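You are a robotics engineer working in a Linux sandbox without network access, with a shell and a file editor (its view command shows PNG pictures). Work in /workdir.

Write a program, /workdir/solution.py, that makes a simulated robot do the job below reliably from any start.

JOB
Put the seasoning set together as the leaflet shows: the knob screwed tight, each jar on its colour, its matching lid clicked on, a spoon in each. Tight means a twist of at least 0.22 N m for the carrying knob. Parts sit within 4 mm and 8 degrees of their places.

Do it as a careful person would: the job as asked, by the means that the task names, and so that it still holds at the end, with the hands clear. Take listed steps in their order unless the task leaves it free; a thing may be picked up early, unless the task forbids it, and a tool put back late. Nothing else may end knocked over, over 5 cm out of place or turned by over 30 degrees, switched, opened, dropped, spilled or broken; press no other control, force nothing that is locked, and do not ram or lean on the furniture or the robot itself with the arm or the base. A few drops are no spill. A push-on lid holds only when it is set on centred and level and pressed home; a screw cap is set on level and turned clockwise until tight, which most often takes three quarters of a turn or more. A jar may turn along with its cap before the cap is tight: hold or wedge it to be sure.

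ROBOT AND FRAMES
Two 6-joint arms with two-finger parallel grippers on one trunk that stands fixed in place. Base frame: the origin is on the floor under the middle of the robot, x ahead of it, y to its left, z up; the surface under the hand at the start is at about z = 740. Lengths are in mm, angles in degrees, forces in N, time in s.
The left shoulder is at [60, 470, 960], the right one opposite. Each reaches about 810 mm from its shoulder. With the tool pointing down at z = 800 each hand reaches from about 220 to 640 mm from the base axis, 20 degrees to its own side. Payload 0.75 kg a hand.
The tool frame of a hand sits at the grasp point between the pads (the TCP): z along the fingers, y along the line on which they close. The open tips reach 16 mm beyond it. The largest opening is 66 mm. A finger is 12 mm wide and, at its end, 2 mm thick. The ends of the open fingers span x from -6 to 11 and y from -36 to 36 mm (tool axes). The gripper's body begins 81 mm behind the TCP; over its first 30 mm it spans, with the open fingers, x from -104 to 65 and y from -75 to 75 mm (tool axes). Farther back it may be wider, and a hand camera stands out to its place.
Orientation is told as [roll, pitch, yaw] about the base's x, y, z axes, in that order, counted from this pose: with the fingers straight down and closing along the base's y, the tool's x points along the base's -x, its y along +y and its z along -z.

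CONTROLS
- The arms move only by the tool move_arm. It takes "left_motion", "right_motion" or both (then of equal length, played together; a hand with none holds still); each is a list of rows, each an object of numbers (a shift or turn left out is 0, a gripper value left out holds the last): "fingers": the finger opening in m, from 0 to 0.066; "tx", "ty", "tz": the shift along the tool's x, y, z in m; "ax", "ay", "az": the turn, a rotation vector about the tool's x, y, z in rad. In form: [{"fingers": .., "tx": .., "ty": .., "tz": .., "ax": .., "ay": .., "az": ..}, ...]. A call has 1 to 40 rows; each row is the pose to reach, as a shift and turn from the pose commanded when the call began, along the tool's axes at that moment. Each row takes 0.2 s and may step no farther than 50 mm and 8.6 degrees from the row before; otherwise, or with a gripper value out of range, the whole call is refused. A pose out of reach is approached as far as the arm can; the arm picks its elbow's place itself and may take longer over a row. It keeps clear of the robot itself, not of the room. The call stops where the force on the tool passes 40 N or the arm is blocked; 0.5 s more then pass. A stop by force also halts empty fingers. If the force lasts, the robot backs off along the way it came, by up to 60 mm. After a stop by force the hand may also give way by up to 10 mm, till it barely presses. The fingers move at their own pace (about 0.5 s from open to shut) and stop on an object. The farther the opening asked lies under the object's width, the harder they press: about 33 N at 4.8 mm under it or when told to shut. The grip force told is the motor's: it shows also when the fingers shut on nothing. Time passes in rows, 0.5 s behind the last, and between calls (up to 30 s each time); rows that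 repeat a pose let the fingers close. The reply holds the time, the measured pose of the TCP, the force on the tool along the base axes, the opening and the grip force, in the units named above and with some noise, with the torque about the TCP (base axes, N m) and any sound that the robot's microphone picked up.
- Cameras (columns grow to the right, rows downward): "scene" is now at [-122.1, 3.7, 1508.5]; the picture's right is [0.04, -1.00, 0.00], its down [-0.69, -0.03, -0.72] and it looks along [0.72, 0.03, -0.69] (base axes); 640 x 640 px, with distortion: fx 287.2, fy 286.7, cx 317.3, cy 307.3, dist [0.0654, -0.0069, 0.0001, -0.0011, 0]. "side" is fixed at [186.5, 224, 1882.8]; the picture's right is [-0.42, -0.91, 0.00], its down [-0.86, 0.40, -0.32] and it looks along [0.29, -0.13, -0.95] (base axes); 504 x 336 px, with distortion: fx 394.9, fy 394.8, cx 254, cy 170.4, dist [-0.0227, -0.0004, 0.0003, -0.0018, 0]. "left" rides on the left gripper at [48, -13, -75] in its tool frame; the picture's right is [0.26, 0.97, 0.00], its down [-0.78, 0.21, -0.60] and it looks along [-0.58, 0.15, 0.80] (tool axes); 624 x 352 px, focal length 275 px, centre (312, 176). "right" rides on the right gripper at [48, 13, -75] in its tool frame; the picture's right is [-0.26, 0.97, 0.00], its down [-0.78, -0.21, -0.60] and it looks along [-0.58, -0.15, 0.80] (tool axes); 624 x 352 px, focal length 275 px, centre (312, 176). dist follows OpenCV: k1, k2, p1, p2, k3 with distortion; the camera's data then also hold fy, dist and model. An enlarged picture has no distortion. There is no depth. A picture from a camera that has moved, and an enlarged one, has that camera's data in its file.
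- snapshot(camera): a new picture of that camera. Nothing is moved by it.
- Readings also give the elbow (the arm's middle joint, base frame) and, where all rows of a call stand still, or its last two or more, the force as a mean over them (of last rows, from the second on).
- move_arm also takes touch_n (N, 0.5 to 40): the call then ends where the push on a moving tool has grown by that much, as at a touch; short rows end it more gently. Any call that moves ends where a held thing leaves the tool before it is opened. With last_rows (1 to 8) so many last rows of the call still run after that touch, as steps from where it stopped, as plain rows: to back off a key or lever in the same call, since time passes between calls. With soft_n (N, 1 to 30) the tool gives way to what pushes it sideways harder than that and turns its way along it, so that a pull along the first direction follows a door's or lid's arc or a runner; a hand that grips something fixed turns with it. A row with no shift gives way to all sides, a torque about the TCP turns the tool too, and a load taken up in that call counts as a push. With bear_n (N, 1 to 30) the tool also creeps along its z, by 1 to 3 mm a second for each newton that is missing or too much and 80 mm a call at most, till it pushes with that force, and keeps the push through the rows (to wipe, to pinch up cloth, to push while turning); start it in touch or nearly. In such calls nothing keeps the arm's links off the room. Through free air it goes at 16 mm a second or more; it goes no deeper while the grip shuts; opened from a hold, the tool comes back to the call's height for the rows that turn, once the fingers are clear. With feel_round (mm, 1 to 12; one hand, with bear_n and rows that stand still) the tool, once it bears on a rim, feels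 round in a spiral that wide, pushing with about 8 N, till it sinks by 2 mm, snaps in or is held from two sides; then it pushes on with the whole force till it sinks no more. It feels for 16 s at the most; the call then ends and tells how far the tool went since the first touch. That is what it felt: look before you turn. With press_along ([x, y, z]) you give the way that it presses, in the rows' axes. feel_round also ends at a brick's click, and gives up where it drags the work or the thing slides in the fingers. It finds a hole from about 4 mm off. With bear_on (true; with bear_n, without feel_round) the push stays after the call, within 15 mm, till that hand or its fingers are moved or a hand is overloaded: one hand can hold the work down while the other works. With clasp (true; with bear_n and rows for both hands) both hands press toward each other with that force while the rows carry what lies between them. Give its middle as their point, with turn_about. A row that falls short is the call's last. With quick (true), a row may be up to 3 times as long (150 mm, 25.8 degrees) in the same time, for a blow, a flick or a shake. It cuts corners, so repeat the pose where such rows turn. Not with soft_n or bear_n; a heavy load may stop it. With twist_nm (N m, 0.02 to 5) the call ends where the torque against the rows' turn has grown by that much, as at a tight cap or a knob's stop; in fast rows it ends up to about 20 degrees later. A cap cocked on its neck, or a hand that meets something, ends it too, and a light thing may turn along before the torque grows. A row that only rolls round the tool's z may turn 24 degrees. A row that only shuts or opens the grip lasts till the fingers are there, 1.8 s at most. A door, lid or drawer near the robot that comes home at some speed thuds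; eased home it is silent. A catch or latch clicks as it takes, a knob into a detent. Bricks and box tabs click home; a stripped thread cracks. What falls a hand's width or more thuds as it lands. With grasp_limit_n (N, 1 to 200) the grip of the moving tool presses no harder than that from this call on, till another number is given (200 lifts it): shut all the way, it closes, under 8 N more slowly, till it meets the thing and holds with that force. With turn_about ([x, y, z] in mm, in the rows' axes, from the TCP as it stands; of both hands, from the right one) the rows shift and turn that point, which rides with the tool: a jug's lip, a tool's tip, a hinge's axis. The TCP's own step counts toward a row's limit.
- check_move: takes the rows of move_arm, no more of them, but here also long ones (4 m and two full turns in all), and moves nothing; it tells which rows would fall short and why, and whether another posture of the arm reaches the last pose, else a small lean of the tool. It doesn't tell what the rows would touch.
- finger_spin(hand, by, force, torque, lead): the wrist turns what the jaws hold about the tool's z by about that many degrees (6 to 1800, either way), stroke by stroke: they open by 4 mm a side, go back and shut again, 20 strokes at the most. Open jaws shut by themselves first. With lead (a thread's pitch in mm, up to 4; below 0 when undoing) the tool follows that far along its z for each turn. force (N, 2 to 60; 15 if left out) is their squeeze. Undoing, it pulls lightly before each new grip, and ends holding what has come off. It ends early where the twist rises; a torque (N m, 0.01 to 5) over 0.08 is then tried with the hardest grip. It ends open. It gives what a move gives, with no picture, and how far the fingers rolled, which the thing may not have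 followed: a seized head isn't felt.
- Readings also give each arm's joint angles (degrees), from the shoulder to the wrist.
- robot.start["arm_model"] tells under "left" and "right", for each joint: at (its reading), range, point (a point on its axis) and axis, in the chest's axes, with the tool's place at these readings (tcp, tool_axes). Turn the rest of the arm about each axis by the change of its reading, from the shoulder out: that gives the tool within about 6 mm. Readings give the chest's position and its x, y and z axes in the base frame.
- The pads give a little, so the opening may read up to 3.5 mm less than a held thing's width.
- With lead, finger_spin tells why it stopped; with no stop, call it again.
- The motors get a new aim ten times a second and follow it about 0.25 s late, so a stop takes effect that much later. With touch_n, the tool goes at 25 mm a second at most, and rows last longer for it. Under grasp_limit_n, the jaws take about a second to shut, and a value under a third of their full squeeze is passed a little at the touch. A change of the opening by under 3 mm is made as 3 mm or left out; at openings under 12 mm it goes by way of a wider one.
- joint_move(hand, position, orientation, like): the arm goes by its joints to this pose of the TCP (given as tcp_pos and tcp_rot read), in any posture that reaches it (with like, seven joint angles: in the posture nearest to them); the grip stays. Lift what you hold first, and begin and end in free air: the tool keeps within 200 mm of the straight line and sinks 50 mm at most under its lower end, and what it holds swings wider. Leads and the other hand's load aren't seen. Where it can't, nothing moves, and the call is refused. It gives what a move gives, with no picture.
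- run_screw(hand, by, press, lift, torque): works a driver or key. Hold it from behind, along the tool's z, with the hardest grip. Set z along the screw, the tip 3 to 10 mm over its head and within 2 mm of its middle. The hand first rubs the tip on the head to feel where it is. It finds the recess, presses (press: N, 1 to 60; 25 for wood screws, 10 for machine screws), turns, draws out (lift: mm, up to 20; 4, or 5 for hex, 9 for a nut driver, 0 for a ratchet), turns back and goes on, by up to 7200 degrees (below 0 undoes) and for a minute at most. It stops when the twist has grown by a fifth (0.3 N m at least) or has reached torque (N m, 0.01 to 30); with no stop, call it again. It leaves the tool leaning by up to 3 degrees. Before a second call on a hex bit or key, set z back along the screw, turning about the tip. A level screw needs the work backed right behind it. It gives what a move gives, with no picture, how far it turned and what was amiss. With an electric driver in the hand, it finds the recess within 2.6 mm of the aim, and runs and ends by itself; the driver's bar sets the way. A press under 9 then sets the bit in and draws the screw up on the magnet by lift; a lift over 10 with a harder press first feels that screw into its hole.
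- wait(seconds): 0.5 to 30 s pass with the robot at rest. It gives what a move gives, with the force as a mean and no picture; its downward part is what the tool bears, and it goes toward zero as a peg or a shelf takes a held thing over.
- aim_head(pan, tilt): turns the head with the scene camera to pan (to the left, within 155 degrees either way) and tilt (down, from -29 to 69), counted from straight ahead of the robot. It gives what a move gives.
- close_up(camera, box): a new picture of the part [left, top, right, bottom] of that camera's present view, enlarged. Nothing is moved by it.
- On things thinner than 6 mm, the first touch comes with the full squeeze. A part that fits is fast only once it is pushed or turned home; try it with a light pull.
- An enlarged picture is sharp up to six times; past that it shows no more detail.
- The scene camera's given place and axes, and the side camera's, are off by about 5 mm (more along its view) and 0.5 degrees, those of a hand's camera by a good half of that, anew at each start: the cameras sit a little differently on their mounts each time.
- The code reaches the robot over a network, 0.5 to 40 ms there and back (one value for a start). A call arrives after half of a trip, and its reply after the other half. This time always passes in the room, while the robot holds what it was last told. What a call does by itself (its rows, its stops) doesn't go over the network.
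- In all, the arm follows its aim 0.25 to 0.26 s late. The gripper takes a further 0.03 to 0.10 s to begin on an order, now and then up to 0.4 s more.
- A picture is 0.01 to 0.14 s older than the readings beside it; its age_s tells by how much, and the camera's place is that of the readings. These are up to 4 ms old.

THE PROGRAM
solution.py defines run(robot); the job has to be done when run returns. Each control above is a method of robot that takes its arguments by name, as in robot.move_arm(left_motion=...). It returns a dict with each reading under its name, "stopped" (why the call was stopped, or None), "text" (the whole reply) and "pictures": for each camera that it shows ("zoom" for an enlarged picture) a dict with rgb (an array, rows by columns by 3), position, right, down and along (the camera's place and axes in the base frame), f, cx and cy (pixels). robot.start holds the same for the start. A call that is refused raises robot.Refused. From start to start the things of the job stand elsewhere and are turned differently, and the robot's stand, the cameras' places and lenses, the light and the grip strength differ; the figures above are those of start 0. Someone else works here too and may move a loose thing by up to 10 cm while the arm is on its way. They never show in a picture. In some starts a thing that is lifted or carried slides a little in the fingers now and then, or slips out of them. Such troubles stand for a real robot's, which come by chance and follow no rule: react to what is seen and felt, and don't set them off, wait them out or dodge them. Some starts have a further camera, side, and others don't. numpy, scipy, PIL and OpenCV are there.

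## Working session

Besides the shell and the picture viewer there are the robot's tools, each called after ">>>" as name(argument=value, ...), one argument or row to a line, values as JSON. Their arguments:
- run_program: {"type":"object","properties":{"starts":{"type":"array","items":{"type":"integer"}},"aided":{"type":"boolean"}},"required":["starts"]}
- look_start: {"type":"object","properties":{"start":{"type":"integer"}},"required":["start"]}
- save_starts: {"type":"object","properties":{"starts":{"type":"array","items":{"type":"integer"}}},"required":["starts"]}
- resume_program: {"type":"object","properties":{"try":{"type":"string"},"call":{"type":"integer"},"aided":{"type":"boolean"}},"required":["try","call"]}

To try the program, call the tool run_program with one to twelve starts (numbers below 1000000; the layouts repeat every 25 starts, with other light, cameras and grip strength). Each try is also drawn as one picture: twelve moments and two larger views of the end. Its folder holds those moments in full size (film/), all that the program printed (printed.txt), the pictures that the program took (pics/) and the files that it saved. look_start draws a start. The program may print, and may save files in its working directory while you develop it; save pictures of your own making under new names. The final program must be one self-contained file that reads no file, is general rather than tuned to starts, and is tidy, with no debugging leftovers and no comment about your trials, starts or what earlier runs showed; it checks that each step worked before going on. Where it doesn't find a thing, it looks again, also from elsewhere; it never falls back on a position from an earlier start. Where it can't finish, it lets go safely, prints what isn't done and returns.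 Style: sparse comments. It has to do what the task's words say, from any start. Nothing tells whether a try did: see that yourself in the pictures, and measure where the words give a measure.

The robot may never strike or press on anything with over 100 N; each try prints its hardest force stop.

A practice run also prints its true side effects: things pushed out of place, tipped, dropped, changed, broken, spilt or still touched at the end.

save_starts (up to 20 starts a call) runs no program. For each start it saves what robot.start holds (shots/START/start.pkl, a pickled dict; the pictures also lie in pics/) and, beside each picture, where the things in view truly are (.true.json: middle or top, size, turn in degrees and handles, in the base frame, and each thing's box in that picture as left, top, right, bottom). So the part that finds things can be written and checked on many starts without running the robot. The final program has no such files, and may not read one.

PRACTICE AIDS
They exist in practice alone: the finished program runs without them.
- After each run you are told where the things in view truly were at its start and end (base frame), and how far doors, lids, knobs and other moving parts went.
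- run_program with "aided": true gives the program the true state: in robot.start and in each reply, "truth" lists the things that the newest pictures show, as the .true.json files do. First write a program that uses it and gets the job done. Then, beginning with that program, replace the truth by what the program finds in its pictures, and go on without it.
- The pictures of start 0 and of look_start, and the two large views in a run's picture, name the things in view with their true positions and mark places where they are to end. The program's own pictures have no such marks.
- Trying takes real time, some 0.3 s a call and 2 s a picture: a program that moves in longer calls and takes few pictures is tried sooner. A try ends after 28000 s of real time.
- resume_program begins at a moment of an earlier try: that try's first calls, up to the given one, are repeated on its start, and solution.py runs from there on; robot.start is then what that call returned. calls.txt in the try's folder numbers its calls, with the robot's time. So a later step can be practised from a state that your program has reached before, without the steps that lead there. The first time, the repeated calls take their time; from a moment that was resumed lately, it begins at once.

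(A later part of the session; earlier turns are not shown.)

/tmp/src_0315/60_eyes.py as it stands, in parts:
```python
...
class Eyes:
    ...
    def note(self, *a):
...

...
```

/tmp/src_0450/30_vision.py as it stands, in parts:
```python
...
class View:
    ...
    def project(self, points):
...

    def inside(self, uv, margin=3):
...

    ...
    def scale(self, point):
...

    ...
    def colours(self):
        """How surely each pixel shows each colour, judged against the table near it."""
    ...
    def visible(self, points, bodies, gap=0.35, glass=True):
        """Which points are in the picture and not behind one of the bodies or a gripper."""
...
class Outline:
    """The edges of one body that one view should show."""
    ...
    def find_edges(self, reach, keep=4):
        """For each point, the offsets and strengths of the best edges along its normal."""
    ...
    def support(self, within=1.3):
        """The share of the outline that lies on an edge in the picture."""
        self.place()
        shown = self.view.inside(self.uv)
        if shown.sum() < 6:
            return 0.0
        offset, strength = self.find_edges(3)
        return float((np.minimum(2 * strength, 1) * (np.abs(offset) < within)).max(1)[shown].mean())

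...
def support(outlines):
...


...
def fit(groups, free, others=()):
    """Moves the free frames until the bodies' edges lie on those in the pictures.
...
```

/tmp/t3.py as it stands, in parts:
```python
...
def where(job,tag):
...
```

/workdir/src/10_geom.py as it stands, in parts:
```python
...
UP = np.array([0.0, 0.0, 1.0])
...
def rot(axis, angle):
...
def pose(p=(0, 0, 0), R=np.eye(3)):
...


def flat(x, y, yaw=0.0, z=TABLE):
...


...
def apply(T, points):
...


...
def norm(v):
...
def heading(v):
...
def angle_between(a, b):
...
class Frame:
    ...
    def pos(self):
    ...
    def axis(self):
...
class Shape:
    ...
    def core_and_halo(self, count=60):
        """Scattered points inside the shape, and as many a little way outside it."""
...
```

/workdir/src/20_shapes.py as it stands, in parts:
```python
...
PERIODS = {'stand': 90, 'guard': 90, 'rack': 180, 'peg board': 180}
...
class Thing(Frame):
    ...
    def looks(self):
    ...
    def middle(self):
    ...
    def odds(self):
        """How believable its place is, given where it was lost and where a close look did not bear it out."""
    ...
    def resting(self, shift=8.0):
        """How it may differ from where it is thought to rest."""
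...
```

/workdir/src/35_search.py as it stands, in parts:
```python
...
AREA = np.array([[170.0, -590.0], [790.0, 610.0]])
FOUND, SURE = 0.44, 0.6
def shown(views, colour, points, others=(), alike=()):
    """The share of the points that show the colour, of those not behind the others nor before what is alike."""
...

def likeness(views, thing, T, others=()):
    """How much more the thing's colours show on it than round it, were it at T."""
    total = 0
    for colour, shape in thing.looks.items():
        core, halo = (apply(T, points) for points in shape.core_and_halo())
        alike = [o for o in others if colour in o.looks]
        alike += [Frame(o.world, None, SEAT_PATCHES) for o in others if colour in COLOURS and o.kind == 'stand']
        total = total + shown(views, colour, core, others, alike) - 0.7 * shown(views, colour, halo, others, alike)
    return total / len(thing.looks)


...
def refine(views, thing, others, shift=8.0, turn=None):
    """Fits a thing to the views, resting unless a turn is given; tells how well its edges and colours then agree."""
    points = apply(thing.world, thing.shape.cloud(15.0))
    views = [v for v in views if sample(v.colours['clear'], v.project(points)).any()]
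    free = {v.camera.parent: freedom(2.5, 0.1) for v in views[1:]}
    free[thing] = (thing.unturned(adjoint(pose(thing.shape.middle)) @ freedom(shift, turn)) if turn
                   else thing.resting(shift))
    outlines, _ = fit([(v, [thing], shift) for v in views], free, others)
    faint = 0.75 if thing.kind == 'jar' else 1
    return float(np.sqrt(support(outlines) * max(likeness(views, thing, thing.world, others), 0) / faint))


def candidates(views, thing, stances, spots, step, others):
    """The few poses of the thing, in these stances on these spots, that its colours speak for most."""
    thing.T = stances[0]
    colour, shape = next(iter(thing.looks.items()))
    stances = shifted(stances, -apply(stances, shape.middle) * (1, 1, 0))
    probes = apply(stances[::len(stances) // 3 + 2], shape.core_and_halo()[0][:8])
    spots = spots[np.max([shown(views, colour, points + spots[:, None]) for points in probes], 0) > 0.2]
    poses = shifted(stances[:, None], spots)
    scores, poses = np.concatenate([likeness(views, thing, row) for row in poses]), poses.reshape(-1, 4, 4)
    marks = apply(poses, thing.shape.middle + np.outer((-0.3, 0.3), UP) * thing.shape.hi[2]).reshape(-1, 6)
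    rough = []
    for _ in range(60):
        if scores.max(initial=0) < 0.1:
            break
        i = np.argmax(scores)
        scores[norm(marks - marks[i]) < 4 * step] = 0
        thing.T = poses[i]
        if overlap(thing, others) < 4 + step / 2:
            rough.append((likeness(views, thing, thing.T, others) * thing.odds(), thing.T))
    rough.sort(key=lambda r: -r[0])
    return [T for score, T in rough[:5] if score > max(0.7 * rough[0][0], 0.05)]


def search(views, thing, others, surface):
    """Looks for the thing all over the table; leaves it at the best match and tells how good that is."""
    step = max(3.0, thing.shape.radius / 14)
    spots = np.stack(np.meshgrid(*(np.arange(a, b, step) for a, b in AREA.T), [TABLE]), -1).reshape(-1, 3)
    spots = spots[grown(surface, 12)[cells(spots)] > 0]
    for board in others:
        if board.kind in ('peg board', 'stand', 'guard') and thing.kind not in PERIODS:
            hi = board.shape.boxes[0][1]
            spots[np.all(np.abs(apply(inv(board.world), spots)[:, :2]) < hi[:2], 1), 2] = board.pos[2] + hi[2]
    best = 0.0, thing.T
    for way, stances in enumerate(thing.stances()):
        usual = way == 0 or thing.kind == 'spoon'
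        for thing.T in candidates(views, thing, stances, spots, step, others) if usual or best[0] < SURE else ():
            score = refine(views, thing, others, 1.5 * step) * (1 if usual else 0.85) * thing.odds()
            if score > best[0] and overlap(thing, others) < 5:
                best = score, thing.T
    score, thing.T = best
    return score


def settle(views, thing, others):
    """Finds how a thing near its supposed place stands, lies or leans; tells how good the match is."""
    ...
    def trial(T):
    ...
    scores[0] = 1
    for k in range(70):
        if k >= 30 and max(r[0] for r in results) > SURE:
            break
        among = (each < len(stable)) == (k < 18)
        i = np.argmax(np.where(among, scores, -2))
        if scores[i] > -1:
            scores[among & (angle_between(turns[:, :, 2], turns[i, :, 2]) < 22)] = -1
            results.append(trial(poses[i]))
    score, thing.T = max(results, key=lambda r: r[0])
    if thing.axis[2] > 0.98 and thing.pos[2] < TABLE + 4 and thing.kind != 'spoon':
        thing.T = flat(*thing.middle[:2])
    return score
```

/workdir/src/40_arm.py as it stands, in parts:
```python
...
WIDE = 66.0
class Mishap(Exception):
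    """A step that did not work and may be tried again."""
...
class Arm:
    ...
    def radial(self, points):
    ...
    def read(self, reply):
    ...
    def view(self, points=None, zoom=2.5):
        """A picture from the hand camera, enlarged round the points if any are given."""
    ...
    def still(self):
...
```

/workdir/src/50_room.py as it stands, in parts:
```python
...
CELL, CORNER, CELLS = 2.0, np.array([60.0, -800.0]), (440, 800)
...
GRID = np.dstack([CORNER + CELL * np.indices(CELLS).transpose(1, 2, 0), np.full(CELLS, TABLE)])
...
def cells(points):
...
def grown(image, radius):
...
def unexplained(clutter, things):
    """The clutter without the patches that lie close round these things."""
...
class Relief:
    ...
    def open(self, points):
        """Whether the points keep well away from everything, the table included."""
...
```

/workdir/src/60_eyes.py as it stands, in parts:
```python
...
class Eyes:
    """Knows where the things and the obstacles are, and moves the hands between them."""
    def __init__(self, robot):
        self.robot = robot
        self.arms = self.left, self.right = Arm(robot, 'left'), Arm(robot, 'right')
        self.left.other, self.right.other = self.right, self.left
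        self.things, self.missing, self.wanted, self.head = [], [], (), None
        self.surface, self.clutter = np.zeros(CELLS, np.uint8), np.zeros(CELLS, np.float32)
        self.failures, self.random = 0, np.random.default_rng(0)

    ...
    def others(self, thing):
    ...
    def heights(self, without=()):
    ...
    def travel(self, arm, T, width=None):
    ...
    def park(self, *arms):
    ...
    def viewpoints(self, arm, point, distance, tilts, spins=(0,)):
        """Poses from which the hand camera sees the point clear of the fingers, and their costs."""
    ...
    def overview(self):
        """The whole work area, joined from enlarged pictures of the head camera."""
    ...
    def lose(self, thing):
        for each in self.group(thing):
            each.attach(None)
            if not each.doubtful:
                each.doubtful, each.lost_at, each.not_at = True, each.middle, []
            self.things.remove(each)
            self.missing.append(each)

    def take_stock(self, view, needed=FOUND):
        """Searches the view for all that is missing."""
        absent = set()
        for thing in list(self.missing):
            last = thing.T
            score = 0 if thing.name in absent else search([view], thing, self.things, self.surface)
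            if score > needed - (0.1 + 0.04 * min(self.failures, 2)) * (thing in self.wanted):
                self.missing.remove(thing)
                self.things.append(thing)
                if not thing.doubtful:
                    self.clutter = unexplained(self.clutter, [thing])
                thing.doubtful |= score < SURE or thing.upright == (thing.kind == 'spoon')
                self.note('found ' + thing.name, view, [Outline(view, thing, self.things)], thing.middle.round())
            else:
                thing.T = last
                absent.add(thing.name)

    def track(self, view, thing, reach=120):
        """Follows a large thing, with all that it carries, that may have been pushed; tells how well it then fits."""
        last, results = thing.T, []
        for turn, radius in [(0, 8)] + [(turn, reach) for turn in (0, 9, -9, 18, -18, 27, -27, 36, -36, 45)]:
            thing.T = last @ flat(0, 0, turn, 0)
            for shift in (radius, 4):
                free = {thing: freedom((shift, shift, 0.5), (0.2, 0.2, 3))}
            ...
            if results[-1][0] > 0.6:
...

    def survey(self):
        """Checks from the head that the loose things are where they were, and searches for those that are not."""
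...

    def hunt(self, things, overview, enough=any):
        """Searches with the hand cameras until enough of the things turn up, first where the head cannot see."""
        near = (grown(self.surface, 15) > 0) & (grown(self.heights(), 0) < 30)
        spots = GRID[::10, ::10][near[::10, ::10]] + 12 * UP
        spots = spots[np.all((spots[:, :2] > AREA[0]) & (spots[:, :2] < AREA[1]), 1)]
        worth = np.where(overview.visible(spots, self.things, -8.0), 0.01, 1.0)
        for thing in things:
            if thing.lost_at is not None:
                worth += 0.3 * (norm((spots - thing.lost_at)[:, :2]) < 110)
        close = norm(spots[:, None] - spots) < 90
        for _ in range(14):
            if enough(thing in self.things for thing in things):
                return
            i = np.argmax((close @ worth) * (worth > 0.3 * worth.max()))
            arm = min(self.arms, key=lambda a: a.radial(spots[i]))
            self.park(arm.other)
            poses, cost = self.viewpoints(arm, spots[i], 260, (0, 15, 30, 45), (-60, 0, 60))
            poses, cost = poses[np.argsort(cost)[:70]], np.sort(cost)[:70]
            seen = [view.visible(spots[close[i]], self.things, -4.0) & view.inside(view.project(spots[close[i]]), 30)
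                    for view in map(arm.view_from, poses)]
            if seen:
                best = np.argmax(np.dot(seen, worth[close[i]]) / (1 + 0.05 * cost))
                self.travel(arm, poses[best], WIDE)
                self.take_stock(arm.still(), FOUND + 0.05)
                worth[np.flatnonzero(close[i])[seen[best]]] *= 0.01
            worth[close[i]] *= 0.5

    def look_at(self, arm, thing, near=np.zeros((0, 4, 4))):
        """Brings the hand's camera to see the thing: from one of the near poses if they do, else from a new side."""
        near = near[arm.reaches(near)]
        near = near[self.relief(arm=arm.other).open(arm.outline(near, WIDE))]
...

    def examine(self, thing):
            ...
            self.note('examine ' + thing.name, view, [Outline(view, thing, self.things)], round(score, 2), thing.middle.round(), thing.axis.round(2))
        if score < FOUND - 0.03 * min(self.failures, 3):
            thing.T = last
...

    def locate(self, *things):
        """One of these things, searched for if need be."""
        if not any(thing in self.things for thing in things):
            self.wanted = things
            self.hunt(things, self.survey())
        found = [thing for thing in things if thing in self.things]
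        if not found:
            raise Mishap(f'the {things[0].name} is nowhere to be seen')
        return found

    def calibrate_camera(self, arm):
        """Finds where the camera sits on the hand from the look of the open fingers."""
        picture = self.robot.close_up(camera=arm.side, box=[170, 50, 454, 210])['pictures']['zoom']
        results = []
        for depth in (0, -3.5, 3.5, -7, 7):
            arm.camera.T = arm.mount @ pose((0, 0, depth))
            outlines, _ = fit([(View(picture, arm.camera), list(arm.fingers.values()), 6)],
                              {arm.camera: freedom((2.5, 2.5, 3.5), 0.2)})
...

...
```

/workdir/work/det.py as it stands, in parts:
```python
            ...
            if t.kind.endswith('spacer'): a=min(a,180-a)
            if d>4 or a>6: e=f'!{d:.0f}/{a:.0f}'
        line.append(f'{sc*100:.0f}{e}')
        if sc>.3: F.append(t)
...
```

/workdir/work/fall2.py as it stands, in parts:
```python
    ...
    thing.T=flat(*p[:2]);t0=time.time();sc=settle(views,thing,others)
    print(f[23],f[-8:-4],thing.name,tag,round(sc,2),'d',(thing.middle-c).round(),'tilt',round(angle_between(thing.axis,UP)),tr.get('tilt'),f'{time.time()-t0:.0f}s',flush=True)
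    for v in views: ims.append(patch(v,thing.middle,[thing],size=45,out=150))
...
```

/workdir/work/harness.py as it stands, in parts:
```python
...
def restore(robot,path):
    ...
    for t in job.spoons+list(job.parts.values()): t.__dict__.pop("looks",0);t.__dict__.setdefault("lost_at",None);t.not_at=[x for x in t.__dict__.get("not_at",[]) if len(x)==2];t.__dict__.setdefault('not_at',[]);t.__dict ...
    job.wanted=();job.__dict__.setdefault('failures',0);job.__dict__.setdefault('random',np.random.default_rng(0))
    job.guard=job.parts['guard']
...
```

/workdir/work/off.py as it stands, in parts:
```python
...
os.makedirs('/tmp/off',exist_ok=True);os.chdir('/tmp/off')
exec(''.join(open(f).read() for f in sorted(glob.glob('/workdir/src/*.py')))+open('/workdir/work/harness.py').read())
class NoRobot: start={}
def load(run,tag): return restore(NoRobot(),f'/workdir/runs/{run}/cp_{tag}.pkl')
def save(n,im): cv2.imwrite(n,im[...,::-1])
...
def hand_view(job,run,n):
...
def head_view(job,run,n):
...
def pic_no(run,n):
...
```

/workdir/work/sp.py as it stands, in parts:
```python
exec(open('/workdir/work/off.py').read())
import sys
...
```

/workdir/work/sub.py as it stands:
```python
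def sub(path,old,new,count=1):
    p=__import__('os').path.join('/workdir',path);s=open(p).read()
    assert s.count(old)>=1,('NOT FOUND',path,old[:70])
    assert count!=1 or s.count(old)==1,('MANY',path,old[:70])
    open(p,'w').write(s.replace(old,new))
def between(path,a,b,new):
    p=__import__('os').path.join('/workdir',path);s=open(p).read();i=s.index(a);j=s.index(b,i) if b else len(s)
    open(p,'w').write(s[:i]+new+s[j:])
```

```bash
cd /workdir && cp -r src /tmp/src_bak_1230 && python3 - <<'E'
import sys;sys.path.insert(0,'/workdir/work')
from sub import *
f='src/35_search.py'
sub(f,'''def likeness(views, thing, T, others=()):''','''def likeness(views, thing, T, others=(), count=60):''')
sub(f,'''for points in shape.core_and_halo())
        alike''','''for points in shape.core_and_halo(count))
        alike''')
sub(f,'''max(likeness(views, thing, thing.world, others), 0) / faint))''','''max(likeness(views, thing, thing.world, others, 400), 0) / faint))''')
sub(f,'''that its colours speak for most."""''','''that its colours and edges speak for most."""''')
sub(f,'''    rough = []
    for _ in range(60):
        if scores.max(initial=0) < 0.1:
            break
''','''    rough = []
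    for _ in range(200):
        if scores.max(initial=0) < max([0.1] + [0.8 * r[0] for r in rough]):
            break
''')
sub(f,'''            rough.append((likeness(views, thing, thing.T, others) * thing.odds(), thing.T))
''','''            edges = np.mean([Outline(view, thing).support(step * view.scale(thing.pos)) for view in views])
            rough.append((likeness(views, thing, thing.T, others) * thing.odds() * (0.2 + 0.8 * edges), thing.T))
''')
sub(f,'max(0.7 * rough[0][0], 0.05)','max(0.6 * rough[0][0], 0.03)')
sub('src/30_vision.py','self.find_edges(3)','self.find_edges(max(within, 3))')
E
cat > work/stock.py <<'E'
import sys,glob,os
SRC=sys.argv[1]
exec(open('/workdir/work/off.py').read().replace('/workdir/src/',SRC+'/'))
Eyes.note=lambda *a:0
for run in sys.argv[2:]:
    try:
        job=load(run,'finding_the_parts');v=head_view(job,run,8)
    except Exception as e: print(run,'skip',repr(e)[:60]);continue
    known=list(job.things);t0=time.time();F=[];line=[]
    for t in [Thing(o.kind,None,o.colour) for o in job.stock]:
        sc=search([v],t,F,job.surface)
        c=[o for o in known if o.name==t.name];e=''
        if c:
            o=min(c,key=lambda o:norm(o.middle-t.middle));d=norm(o.middle-t.middle);a=angle_between(o.axis,t.axis)
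            if t.kind.endswith('spacer'): a=min(a,180-a)
            if d>8 or a>12: e=f'!{d:.0f}/{a:.0f}'
        line.append(f'{sc*100:.0f}{e}')
        if sc>FOUND: F.append(t)
    print(run[4:],' '.join(line),f'{time.time()-t0:.0f}s',flush=True)
E
ls -d runs/04[0-6]_* runs/054* | wc -l; R=$(cd runs; ls -d 054* 046* 045* 044* | tr '\n' ' '); echo $R
(python3 work/stock.py /tmp/src_bak_1230 $R > /tmp/old.txt 2>&1 &) ; timeout 560 python3 work/stock.py /workdir/src $R > /tmp/new.txt 2>&1; paste -d'\n' /tmp/old.txt /tmp/new.txt
```

```text
38
044_start102 044_start84 044_start86 044_start87 044_start88 044_start89 045_start86 046_start76 046_start78 046_start79 046_start81 046_start82 046_start83 054_start100 054_start101 054_start103 054_start104 054_start106 054_start85
start102 79 62 66 82 82 80 79 79 69 69 65 67 80 78 74 68 66 59 69 23s
start102 78 60 69 80 82 81 80 80 65 61 62 66 81 76 73 68 67 59 69 24s
start84 75 64 68 86 80 80 82 80 67 68 68 72 79 77 72 67 34!632/101 34!632/101 69 20s
start84 76 65 72 84 82 82 82 81 67 61 67 66 78 76 71 69 53 34!165/21 69 24s
start86 80 67 64 73 80 82 77 81 71 66 69 72 80 72 73 73 71 32!88/96 67 20s
start86 78 66 69 74 81 83 78 81 68 62 67 67 80 72 73 73 72 47 67 21s
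start87 79 68 69 86 79 78 79 79 76 67 66 66 74 77 71 68 34!831/144 34!831/144 50 25s
start87 78 65 73 84 81 79 80 80 72 63 65 65 75 75 70 68 39!242/155 39!242/155 51 32s
start88 79 69 67 83 80 81 80 79 65 61 68 69 82 75 73 70 70 68 69 22s
start88 78 68 71 82 80 82 81 79 62 56 66 65 82 76 73 70 67 67 70 24s
start89 79 69 68 86 81 80 78 79 69 68 72 66 75 77 76 68 39!806/159 39!806/159 71 21s
start89 79 67 71 84 81 81 78 79 67 64 67 64 76 76 71 67 39!807/158 39!807/158 72 24s
045_start86 skip FileNotFoundError(2, 'No such file or directory')
045_start86 skip FileNotFoundError(2, 'No such file or directory')
start76 77 66 68 86 80 81 79 79 69 67 74 69 81 77 73 69 65 60 77 24s
start76 77 66 73 84 81 81 80 80 65 59 67 63 82 75 73 69 66 60 77 29s
start78 80 67 68 79 79 82 82 81 71 57 66 55 74 76 73 70 70 33!418/101 68 22s
start78 78 66 70 77 79 83 84 82 66 55 63 52 75 74 72 70 70 33!415/101 68 25s
start79 79 66 67 85 79 79 78 79 67 65 63 66 82 76 74 70 67 59 70 22s
start79 79 66 71 84 79 80 77 80 65 62 66 64 83 73 73 71 67 61 69 24s
start81 80 68 69 81 82 81 75 79 65 63 24!188/89 67 75 64 68 61 60 28!71/101 74 24s
start81 80 66 71 80 82 82 76 80 63 56 17!7/179 65 76 62 68 60 59 35!548/90 75 29s
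start82 79!82/0 68 68 80 78 79 77 78 65 66 62 64 76 74 75 72 69 67 66 18s
start82 78!82/0 66 71 78 79 80 78 79 68 60 60 59 77 73 73 71 71 66 66 20s
start83 77 71 67 85 79 77 78 80 69 60 68 64 76 76 70 66 62 50 73 20s
start83 76 69 70 82 79 78 78 81 72 57 64 62 78 74 69 63 60 48 73 24s
start100 79 68 68 82 78 78 76 78 67 61 65 68 74 75 69 67 32!522/100 32!522/100 75 20s
start100 78 66 73 80 79 79 77 79 70 55 60 65 76 74 67 63 50!164/114 33!89/99 75 25s
start101 77 44!19/0 66 86 78 80 79 79 74 62 73 70 80 75 69 67 64 62 76 25s
start101 77 42!19/0 71 84 79 80 80 80 70 55 66 65 82 74 68 67 64 62 76 31s
start103 80 64 69 78 79 79 79 81 76 61 66 62 72 77 73 72 71 29!82/98 73 22s
start103 78 64 71 76 79 79 80 82 72 61 62 60 72 75 71 71 71 30!82/98 73 23s
start104 78 70 66 84 81 81 79 79 65 63 61 65 78 74 74 69 69 61 67 22s
start104 78 68 70 83 81 82 78 80 64 59 64 62 78 73 73 69 69 62 67 26s
start106 78 67 63 81 82 83 80 81 59 66 28!2/178 65 75 64 65 63 60 27!766/93 68 23s
start106 78 65 68 79 83 83 81 81 58 59 28!10/179 62 75 63 66 61 59 36!494/100 69 30s
start85 80 71 68 85 78 77 77 79 68 70 70 63 79 75 73 70 61 32!708/44 63 25s
start85 79 69 71 84 80 78 78 81 69 61 66 64 82 74 74 69 62 52 64 25s
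```

```bash
cd /workdir && python3 - <<'E'
import sys;sys.path.insert(0,'/workdir/work')
from sub import *
sub('src/35_search.py',"faint = 0.75 if","faint = 0.66 if")
f='src/60_eyes.py'
sub(f,"self.things, self.missing, self.wanted, self.head = [], [], (), None","self.things, self.missing, self.hints, self.head = [], [], [], None")
sub(f,"        self.failures, self.random = 0, np.random.default_rng(0)","        self.failures, self.random, self.unsearched = 0, np.random.default_rng(0), np.ones(CELLS)")
sub(f,'''                each.doubtful, each.lost_at, each.not_at = True, each.middle, []
''','''                each.doubtful, each.lost_at, each.not_at = True, each.middle, []
                self.unsearched[:] = 1
''')
s=open(f).read()
a=s.index("    def take_stock(");b=s.index("    def track(")
s=s[:a]+'''    def admit(self, thing, score):
        self.missing.remove(thing)
        self.things.append(thing)
        if not thing.doubtful and score > FOUND:
            self.clutter = unexplained(self.clutter, [thing])
        thing.doubtful |= score < SURE or thing.upright == (thing.kind == 'spoon')

    def take_stock(self, view, needed=FOUND):
        """Searches the view for all that is missing; weak matches are kept as hints."""
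        absent = set()
        for thing in list(self.missing):
            last = thing.T
            score = 0 if thing.name in absent else search([view], thing, self.things, self.surface)
            if score > needed:
                self.admit(thing, score)
                self.note('found ' + thing.name, view, [Outline(view, thing, self.things)], thing.middle.round(), round(score, 2))
            else:
                self.hints.append((score, thing, thing.T))
                thing.T = last
                absent.add(thing.name)

'''+s[b:]
a=s.index("    def hunt(");b=s.index("    def look_at(")
s=s[:a]+'''    def hunt(self, things, overview, enough=any):
        """Searches with the hand cameras until enough of the things turn up, in the likeliest places first."""
        near = (grown(self.surface, 15) > 0) & (self.heights() < 30 + 35 * (self.clutter > 0))
        spots = GRID[::10, ::10][near[::10, ::10]] + 12 * UP
        spots = spots[np.all((spots[:, :2] > AREA[0]) & (spots[:, :2] < AREA[1]), 1)]
        odds = np.where(overview.visible(spots, self.things, -8.0), 0.01, 1.0) + 0.3 * (self.clutter[cells(spots)] > 0)
        for thing in things:
            if thing.lost_at is not None:
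                odds += 0.5 * (norm((spots - thing.lost_at)[:, :2]) < 110)
        close = norm(spots[:, None] - spots) < 90
        for _ in range(14):
            if enough(thing in self.things for thing in things):
                return
            worth = odds * self.unsearched[cells(spots)]
            i = np.argmax((close @ worth) * (worth > 0.3 * worth.max()))
            arm, patch = min(self.arms, key=lambda a: a.radial(spots[i])), spots[close[i]]
            self.unsearched[cells(patch)] *= 0.5
            self.park(arm.other)
            poses, cost = self.viewpoints(arm, spots[i], 260, (0, 15, 30, 45), (-60, 0, 60))
            poses, cost = poses[np.argsort(cost)[:70]], np.sort(cost)[:70]
            seen = [view.visible(patch, self.things, -4.0) & view.inside(view.project(patch), 30)
                    for view in map(arm.view_from, poses)]
            if seen:
                best = np.argmax(np.dot(seen, worth[close[i]]) / (1 + 0.05 * cost))
                self.travel(arm, poses[best], WIDE)
                self.note('hunt', None, None, spots[i])
                self.take_stock(arm.still(), FOUND + 0.03)
                self.unsearched[cells(patch[seen[best]])] *= 0.02

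'''+s[b:]
a=s.index("    def locate(");b=s.index("    def calibrate_camera(")
s=s[:a]+'''    def locate(self, *things):
        """Those of these things whose place is known, after a search if need be; failing that, the best hint."""
        if not any(thing in self.things for thing in things):
            self.hints = []
            self.hunt(things, self.survey())
        found = [thing for thing in things if thing in self.things]
        if found:
            return found
        score, thing, T = max((hint for hint in self.hints if hint[1] in things), key=lambda hint: hint[0])
        if score < 0.25:
            raise Mishap(f'the {thing.name} is nowhere to be seen')
        thing.T = T
        self.admit(thing, score)
        self.note('hint', None, None, thing.name, thing.middle.round(), round(score, 2))
        return [thing]

'''+s[b:]
open(f,'w').write(s)
sub('work/harness.py',"job.wanted=();","job.hints=[];job.__dict__.setdefault('unsearched',np.ones(CELLS));")
E
grep -n "wanted" src/*.py; cat > /tmp/a.py <<'E'
exec(open('/workdir/work/off.py').read())
run='054_start101'
for tag,ns in (('rec2',(413,415)),('rec3',(442,444)),('rec7',(672,674)),('rec7',(703,705))):
    job=load(run,tag);t=job.parts['yellow jar'];others=job.others(t)
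    views=[hand_view(job,run,pic_no(run,n)) for n in ns]
    t.T=flat(325,-365) if ns[0]<700 else flat(546,-456)
    print(round(settle(views,t,others),2),t.middle,t.axis)
E
python3 /tmp/a.py
```

```text
0.5 [ 334.82 -375.44  765.24] [-0.98 -0.2  -0.01]
0.39 [ 317.38 -379.77  764.89] [0.98 0.2  0.01]
0.52 [ 334.85 -374.97  765.15] [-0.98 -0.2  -0.01]
0.45 [ 545.94 -455.77  772.44] [-0.01 -0.03 -1.  ]
```

```bash
cd /workdir && cat > /tmp/a.py <<'E'
exec(open('/workdir/work/off.py').read())
run='054_start101'
for tag,ns in (('rec3',(442,444)),):
    job=load(run,tag);t=job.parts['yellow jar'];others=job.others(t)
    views=[hand_view(job,run,pic_no(run,n)) for n in ns]
    last=views[1].camera.parent.T.copy()
    for mid,ax in (((335,-375,765),(-.98,-.2,0)),((318,-378,765),(.98,.2,0))):
        views[1].camera.parent.T=last
        t.T=pose(np.array(mid,float),rot(2,heading(np.array(ax)))@rot(1,90))@pose(-t.shape.middle)
        for s in(5,2): sc=refine(views,t,others,s,2*s)
        alike=[o for o in others if 'yellow' in o.looks]
        print(tag,mid,round(sc,2),t.middle,[round(Outline(v,t,others).support(),2) for v in views],likeness(views,t,t.world,others,400))
        for v in views: print([ (len(p),shown([v],'yellow',apply(t.world,p),others,alike),shown([v],'yellow',apply(t.world,p))) for p in t.looks['yellow'].core_and_halo(400)])
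    t.T=flat(325,-365)
    _r=refine
    def refine(*a):
        s=_r(*a)
        if a[3]==2: print(round(s,2),t.middle.round(),t.axis.round(2))
        return s
    views[1].camera.parent.T=last
    settle(views,t,others)
E
python3 /tmp/a.py | head -40
```

```text
rec3 (335, -375, 765) 0.45 [ 333.87 -375.64  765.95] [0.61, 0.59] 0.22053078
[(400, np.float32(0.38710776), np.float32(0.4400169)), (400, np.float32(0.25843248), np.float32(0.3620364))]
[(400, np.float32(0.36891255), np.float32(0.36891255)), (400, np.float32(0.23692004), np.float32(0.23692004))]
rec3 (318, -378, 765) 0.39 [ 317.36 -379.83  764.8 ] [0.46, 0.43] 0.2287167
[(400, np.float32(0.40123832), np.float32(0.44687477)), (400, np.float32(0.2493406), np.float32(0.34948468))]
[(400, np.float32(0.39089617), np.float32(0.39089617)), (400, np.float32(0.2723122), np.float32(0.2723122))]
0.0 [ 323. -365.  774.] [-0.06 -0.11  0.99]
0.19 [ 341. -358.  776.] [ 0.01 -0.18  0.98]
0.26 [ 327. -366.  792.] [-0.98  0.21  0.06]
0.27 [ 303. -374.  781.] [ 0.89 -0.45  0.03]
0.21 [ 327. -354.  799.] [-0.77 -0.64 -0.07]
0.26 [ 329. -357.  793.] [-0.95 -0.3   0.04]
0.2 [ 311. -387.  774.] [ 0.49 -0.85 -0.19]
0.39 [ 317. -380.  765.] [0.98 0.2  0.01]
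0.26 [ 338. -369.  779.] [ 0.07  0.99 -0.08]
0.34 [ 318. -378.  767.] [ 0.98  0.21 -0.02]
0.15 [ 315. -347.  795.] [-0.13 -0.98  0.14]
0.15 [ 327. -372.  796.] [-0.6   0.79  0.07]
0.2 [ 306. -376.  795.] [-0.06 -0.21 -0.98]
0.24 [ 331. -381.  788.] [0.46 0.88 0.1 ]
0.28 [ 303. -377.  777.] [ 0.86 -0.42 -0.29]
0.3 [ 314. -373.  771.] [0.87 0.39 0.3 ]
0.29 [ 328. -357.  791.] [-1.    0.07  0.04]
0.37 [ 310. -379.  769.] [ 0.94 -0.05 -0.33]
0.17 [ 327. -367.  787.] [-0.55 -0.8  -0.25]
0.31 [ 317. -383.  781.] [0.98 0.2  0.03]
0.31 [ 324. -358.  798.] [-0.84 -0.39 -0.37]
0.25 [ 312. -370.  777.] [ 0.53 -0.53 -0.66]
0.19 [ 311. -388.  773.] [ 0.49 -0.85 -0.19]
0.22 [ 337. -372.  778.] [0.17 0.95 0.27]
0.18 [ 330. -368.  792.] [-0.71  0.68  0.2 ]
0.19 [ 341. -358.  776.] [ 0.01 -0.18  0.98]
0.17 [ 311. -391.  780.] [ 0.17 -0.39 -0.9 ]
0.23 [ 346. -355.  780.] [-0.75  0.09 -0.66]
0.2 [ 311. -379.  779.] [-0.4  -0.    0.92]
0.15 [ 343. -371.  788.] [-0.49 -0.08 -0.87]
0.2 [ 307. -361.  784.] [-0.31 -0.79  0.53]
0.16 [ 337. -368.  775.] [-0.92  0.33 -0.2 ]
0.18 [ 307. -374.  789.] [ 0.46 -0.63  0.63]
0.26 [ 335. -370.  771.] [0.53 0.72 0.45]
```

```bash
cd /workdir && python3 - <<'E'
import sys;sys.path.insert(0,'/workdir/work')
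from sub import *
sub('src/35_search.py','''            results.append(trial(poses[i]))
''','''            results.append(trial(poses[i]))
    flip = pose(thing.shape.opaque.middle, rot(0, 180)) @ pose(-thing.shape.opaque.middle)
    results.append(trial(max(results, key=lambda r: r[0])[1] @ flip))
''')
sub('src/60_eyes.py','if score < FOUND - 0.03 * min(self.failures, 3):','if score < 0.41 - 0.02 * min(self.failures, 3):')
E
cat > /tmp/a.py <<'E'
exec(open('/workdir/work/off.py').read())
run='054_start101'
for tag,ns in (('rec2',(413,415)),('rec3',(442,444)),('rec7',(672,674)),('rec7',(703,705))):
    job=load(run,tag);t=job.parts['yellow jar'];others=job.others(t)
    views=[hand_view(job,run,pic_no(run,n)) for n in ns]
    t.T=flat(325,-365) if ns[0]<700 else flat(546,-456)
    print(round(settle(views,t,others),2),t.middle,t.axis)
job=load(run,'finding_the_parts');v=head_view(job,run,8)
im=v.rgb.copy()
for t in job.things:
    for p in Outline(v,t,job.things).uv: cv2.circle(im,(int(p[0]),int(p[1])),1,(0,255,0),-1)
save('/workdir/work/t.png',im[:,100:1500])
E
python3 /tmp/a.py; grep rack runs/054_start101/log.txt | head
```

```text
0.5 [ 334.82 -375.44  765.24] [-0.98 -0.2  -0.01]
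0.45 [ 333.87 -375.64  765.95] [-0.98 -0.2   0.  ]
0.52 [ 334.85 -374.97  765.15] [-0.98 -0.2  -0.01]
0.45 [ 545.94 -455.77  772.44] [-0.01 -0.03 -1.  ]
[56] found rack 0.51 [384. 390. 771.]
```

View /workdir/work/t.png

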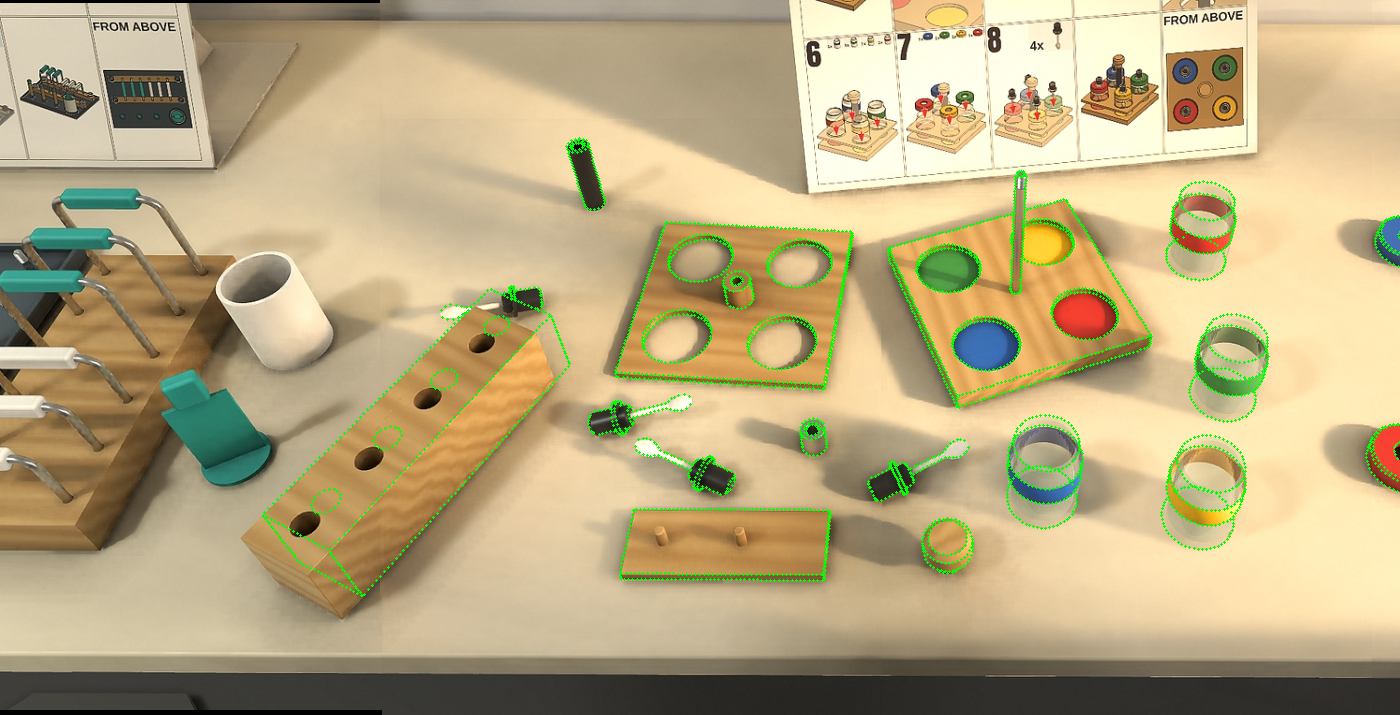

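```bash
cd /workdir && python3 - <<'E'
import sys;sys.path.insert(0,'/workdir/work')
from sub import *
sub('src/35_search.py','''            score = refine(views, thing, others, 1.5 * step) * (1 if usual else 0.85) * thing.odds()
''','''            if thing.kind in PERIODS:
                fit([(view, [thing], 5 * step) for view in views], {thing: thing.resting(1.5 * step)}, others)
            score = refine(views, thing, others, 1.5 * step) * (1 if usual else 0.85) * thing.odds()
''')
E
R1=$(cd runs; ls -d 054* 046* 044* | tr '\n' ' '); R2=$(cd runs; ls -d 04[0-3]* | tr '\n' ' ')
(python3 work/stock.py /workdir/src $R2 > /tmp/new2.txt 2>&1 &) ; timeout 570 python3 work/stock.py /workdir/src $R1 > /tmp/new.txt 2>&1; cat /tmp/new.txt /tmp/new2.txt
```

```text
start102 78 60 69 80 82 81 80 80 69 65 66 71 81 76 73 68 67 59 69 25s
start84 76 65 72 84 82 82 82 81 72 65 71 70 78 76 71 69 53 34!165/21 69 25s
start86 78 66 69 74 81 83 78 81 72 66 72 72 80 72 73 73 72 47 67 22s
start87 79 65 73 84 81 79 80 80 77 68 69 70 75 75 70 68 39!242/155 39!242/155 51 34s
start88 78 68 71 82 80 82 81 79 66 60 71 69 82 76 73 70 67 67 70 26s
start89 79 67 71 84 81 81 78 79 71 69 71 69 76 76 71 67 39!807/158 39!807/158 72 24s
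start76 77 66 73 84 81 81 80 80 70 63 71 68 82 75 73 69 66 60 77 27s
start78 78 66 70 78 79 83 84 82 70 59 67 55 75 74 72 70 70 33!415/101 68 23s
start79 79 66 71 84 79 80 77 80 70 67 70 68 83 73 73 71 67 61 69 24s
start81 80 65 71 80 82 82 76 80 68 60 18!7/179 69 76 62 68 60 59 35!548/90 75 28s
start82 78!82/0 66 71 79 79 80 78 79 72 64 64 63 77 73 73 71 71 66 66 17s
start83 76 69 70 83 79 78 78 81 76 60 69 66 78 74 69 63 60 48 73 21s
start100 78 66 73 80 79 79 77 79 75 58 64 70 76 74 67 63 50!164/114 33!89/99 75 22s
start101 77 66!19/0 71 84 79 80 80 80 75 59 71 69 82 74 68 67 64 63 76 28s
start103 78 64 71 76 79 79 80 82 77 65 66 64 72 75 71 71 71 30!82/98 73 19s
start104 78 67 70 83 81 82 78 80 68 63 69 66 78 73 73 69 69 62 67 21s
start106 78 65 68 80 83 83 81 81 62 63 30!10/179 66 75 63 66 61 59 36!494/100 69 23s
start85 79 69 71 83 80 78 78 81 73 65 71 68 82 74 74 69 62 52 64 21s
040_start26 skip FileNotFoundError(2, 'No such file or directory')
start50 79 65 72 80 79 79 78 79 75 57 64 68 76 73 69 62 57 51 77 25s
start52 77 63 71 80 82 80 80 81 73 65 68 73 82 76 75 67 66 52 68 26s
start55 78 77 72 80 80 83 83 83 76 67 68 67 82 74 74 73 72 68 38!504/90 20s
start61 79 66 70 73 81 83 78 81 65 61 71 71 81 71 72 72 71 47 67 24s
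start63 78 66 71 83 81 80 81 81 69 62 66 67 80 77 74 72 71 66 67 25s
start64 77!66/0 67 69 83 81 79 75 78 69 63 66 65 80 74 68 67 39!229/41 39!229/41 73 29s
start51 75 42!34/0 71 82 79 81 78 79 69 59 68 64 80 74 66 65 64 63 68 29s
start53 79 31!16/0 69 78 79 80 80 80 76 58 62 60 75 71 71 63 62 34!416/102 75 22s
start54 80 69 72 85 82 81 77 82 72 66 71 71 81 74 72 70 69 64 72 24s
start56 79 65 72 83 82 80 82 80 68 65 23 70 74 66 68 62 61 29!212/101 71 24s
start57 78 67 72 83 79 78 79 79 74 70 68 64 75 76 73 71 70 65 77 21s
start58 79 65 72 82 77 81 77 80 71 65 65 70 76 75 69 67 60 55 71 21s
start59 75 65 71 83 81 80 81 81 71 60 68!3/15 67 81 73 70 67 53!8/7 34!246/126 70 23s
start60 79 63 72 84 82 80 78 79 70 60 68 65 79 73 75 71 62 34!223/137 73 23s
start62 79 67 72 85 80 82 79 82 78 68 68 68 80 75 71 71 31!479/101 31!479/101 43!437/23 26s
start75 78 68 71 82 82 81 78 80 75 59 64 67 77 73 72 71 64 33!84/101 68 19s
start77 78 62 69 80 81 80 81 81 68 64 60 72 80 77 72 68 66 47 73 22s
start80 78 79 71 81 80 81 81 81 67 65 65 60 81 75 76 74 73 67 72 14s
```

```bash
cd /workdir && cat > /tmp/a.py <<'E'
exec(open('/workdir/work/off.py').read())
rows=[]
for run in (glob.glob('/workdir/runs/04*_start51')[0][14:],glob.glob('/workdir/runs/04*_start53')[0][14:]):
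    job=load(run,'finding_the_parts');v=head_view(job,run,8)
    ref=job.parts['rack'];print(run,'ref',ref.pos,heading(ref.T[:3,0]),ref in job.things,refine([v],ref,[]),ref.pos)
    t=Thing('rack');_r=refine
    def refine(*a):
        p=a[1].pos.copy();s=_r(*a);print(round(s,2),p.round(),a[1].pos.round(),round(heading(a[1].T[:3,0])));return s
    _c=candidates
    def candidates(*a):
        r=_c(*a);print([(*T[:2,3].round().tolist(),round(heading(T[:3,0]))) for T in r]);return r
    search([v],t,[job.stand],job.surface);refine=_r;candidates=_c
    im=v.rgb.copy()
    for p in Outline(v,t,job.things).uv: cv2.circle(im,(int(p[0]),int(p[1])),1,(0,255,0),-1)
    rows.append(np.hstack([im[:700,200:1000],np.dstack([np.uint8(255*v.colours['wood'][:700,200:1000])]*3)]))
save('/workdir/work/t.png',np.vstack(rows))
E
python3 /tmp/a.py
```

```text
042_start51 ref [447.23 380.92 740.  ] 73.13035762647004 True 0.17140600261812994 [445.34 381.24 739.93]
[(373.0, 397.0, 145), (347.0, 389.0, 135), (406.0, 381.0, 150), (381.0, 372.0, 165), (288.0, 102.0, 95)]
0.35 [371. 407. 740.] [371. 407. 740.] 144
0.33 [376. 414. 740.] [376. 414. 740.] 135
0.42 [414. 372. 740.] [415. 372. 739.] 155
0.3 [358. 382. 740.] [358. 382. 739.] 165
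0.25 [315. 108. 740.] [315. 108. 740.] 91
042_start53 ref [502.57 429.63 739.08] -177.5158125218379 True 0.6210843638696648 [503.03 429.86 738.63]
[(516.0, 431.0, 170), (263.0, 212.0, 95), (491.0, 423.0, 170), (263.0, 186.0, 95), (432.0, 237.0, 85)]
0.27 [501. 410. 740.] [500. 410. 740.] 169
0.25 [255. 199. 740.] [255. 199. 740.] 92
0.31 [502. 446. 740.] [502. 446. 740.] 172
0.25 [255. 199. 740.] [255. 199. 740.] 92
0.19 [412. 218. 740.] [413. 218. 739.] 93
```

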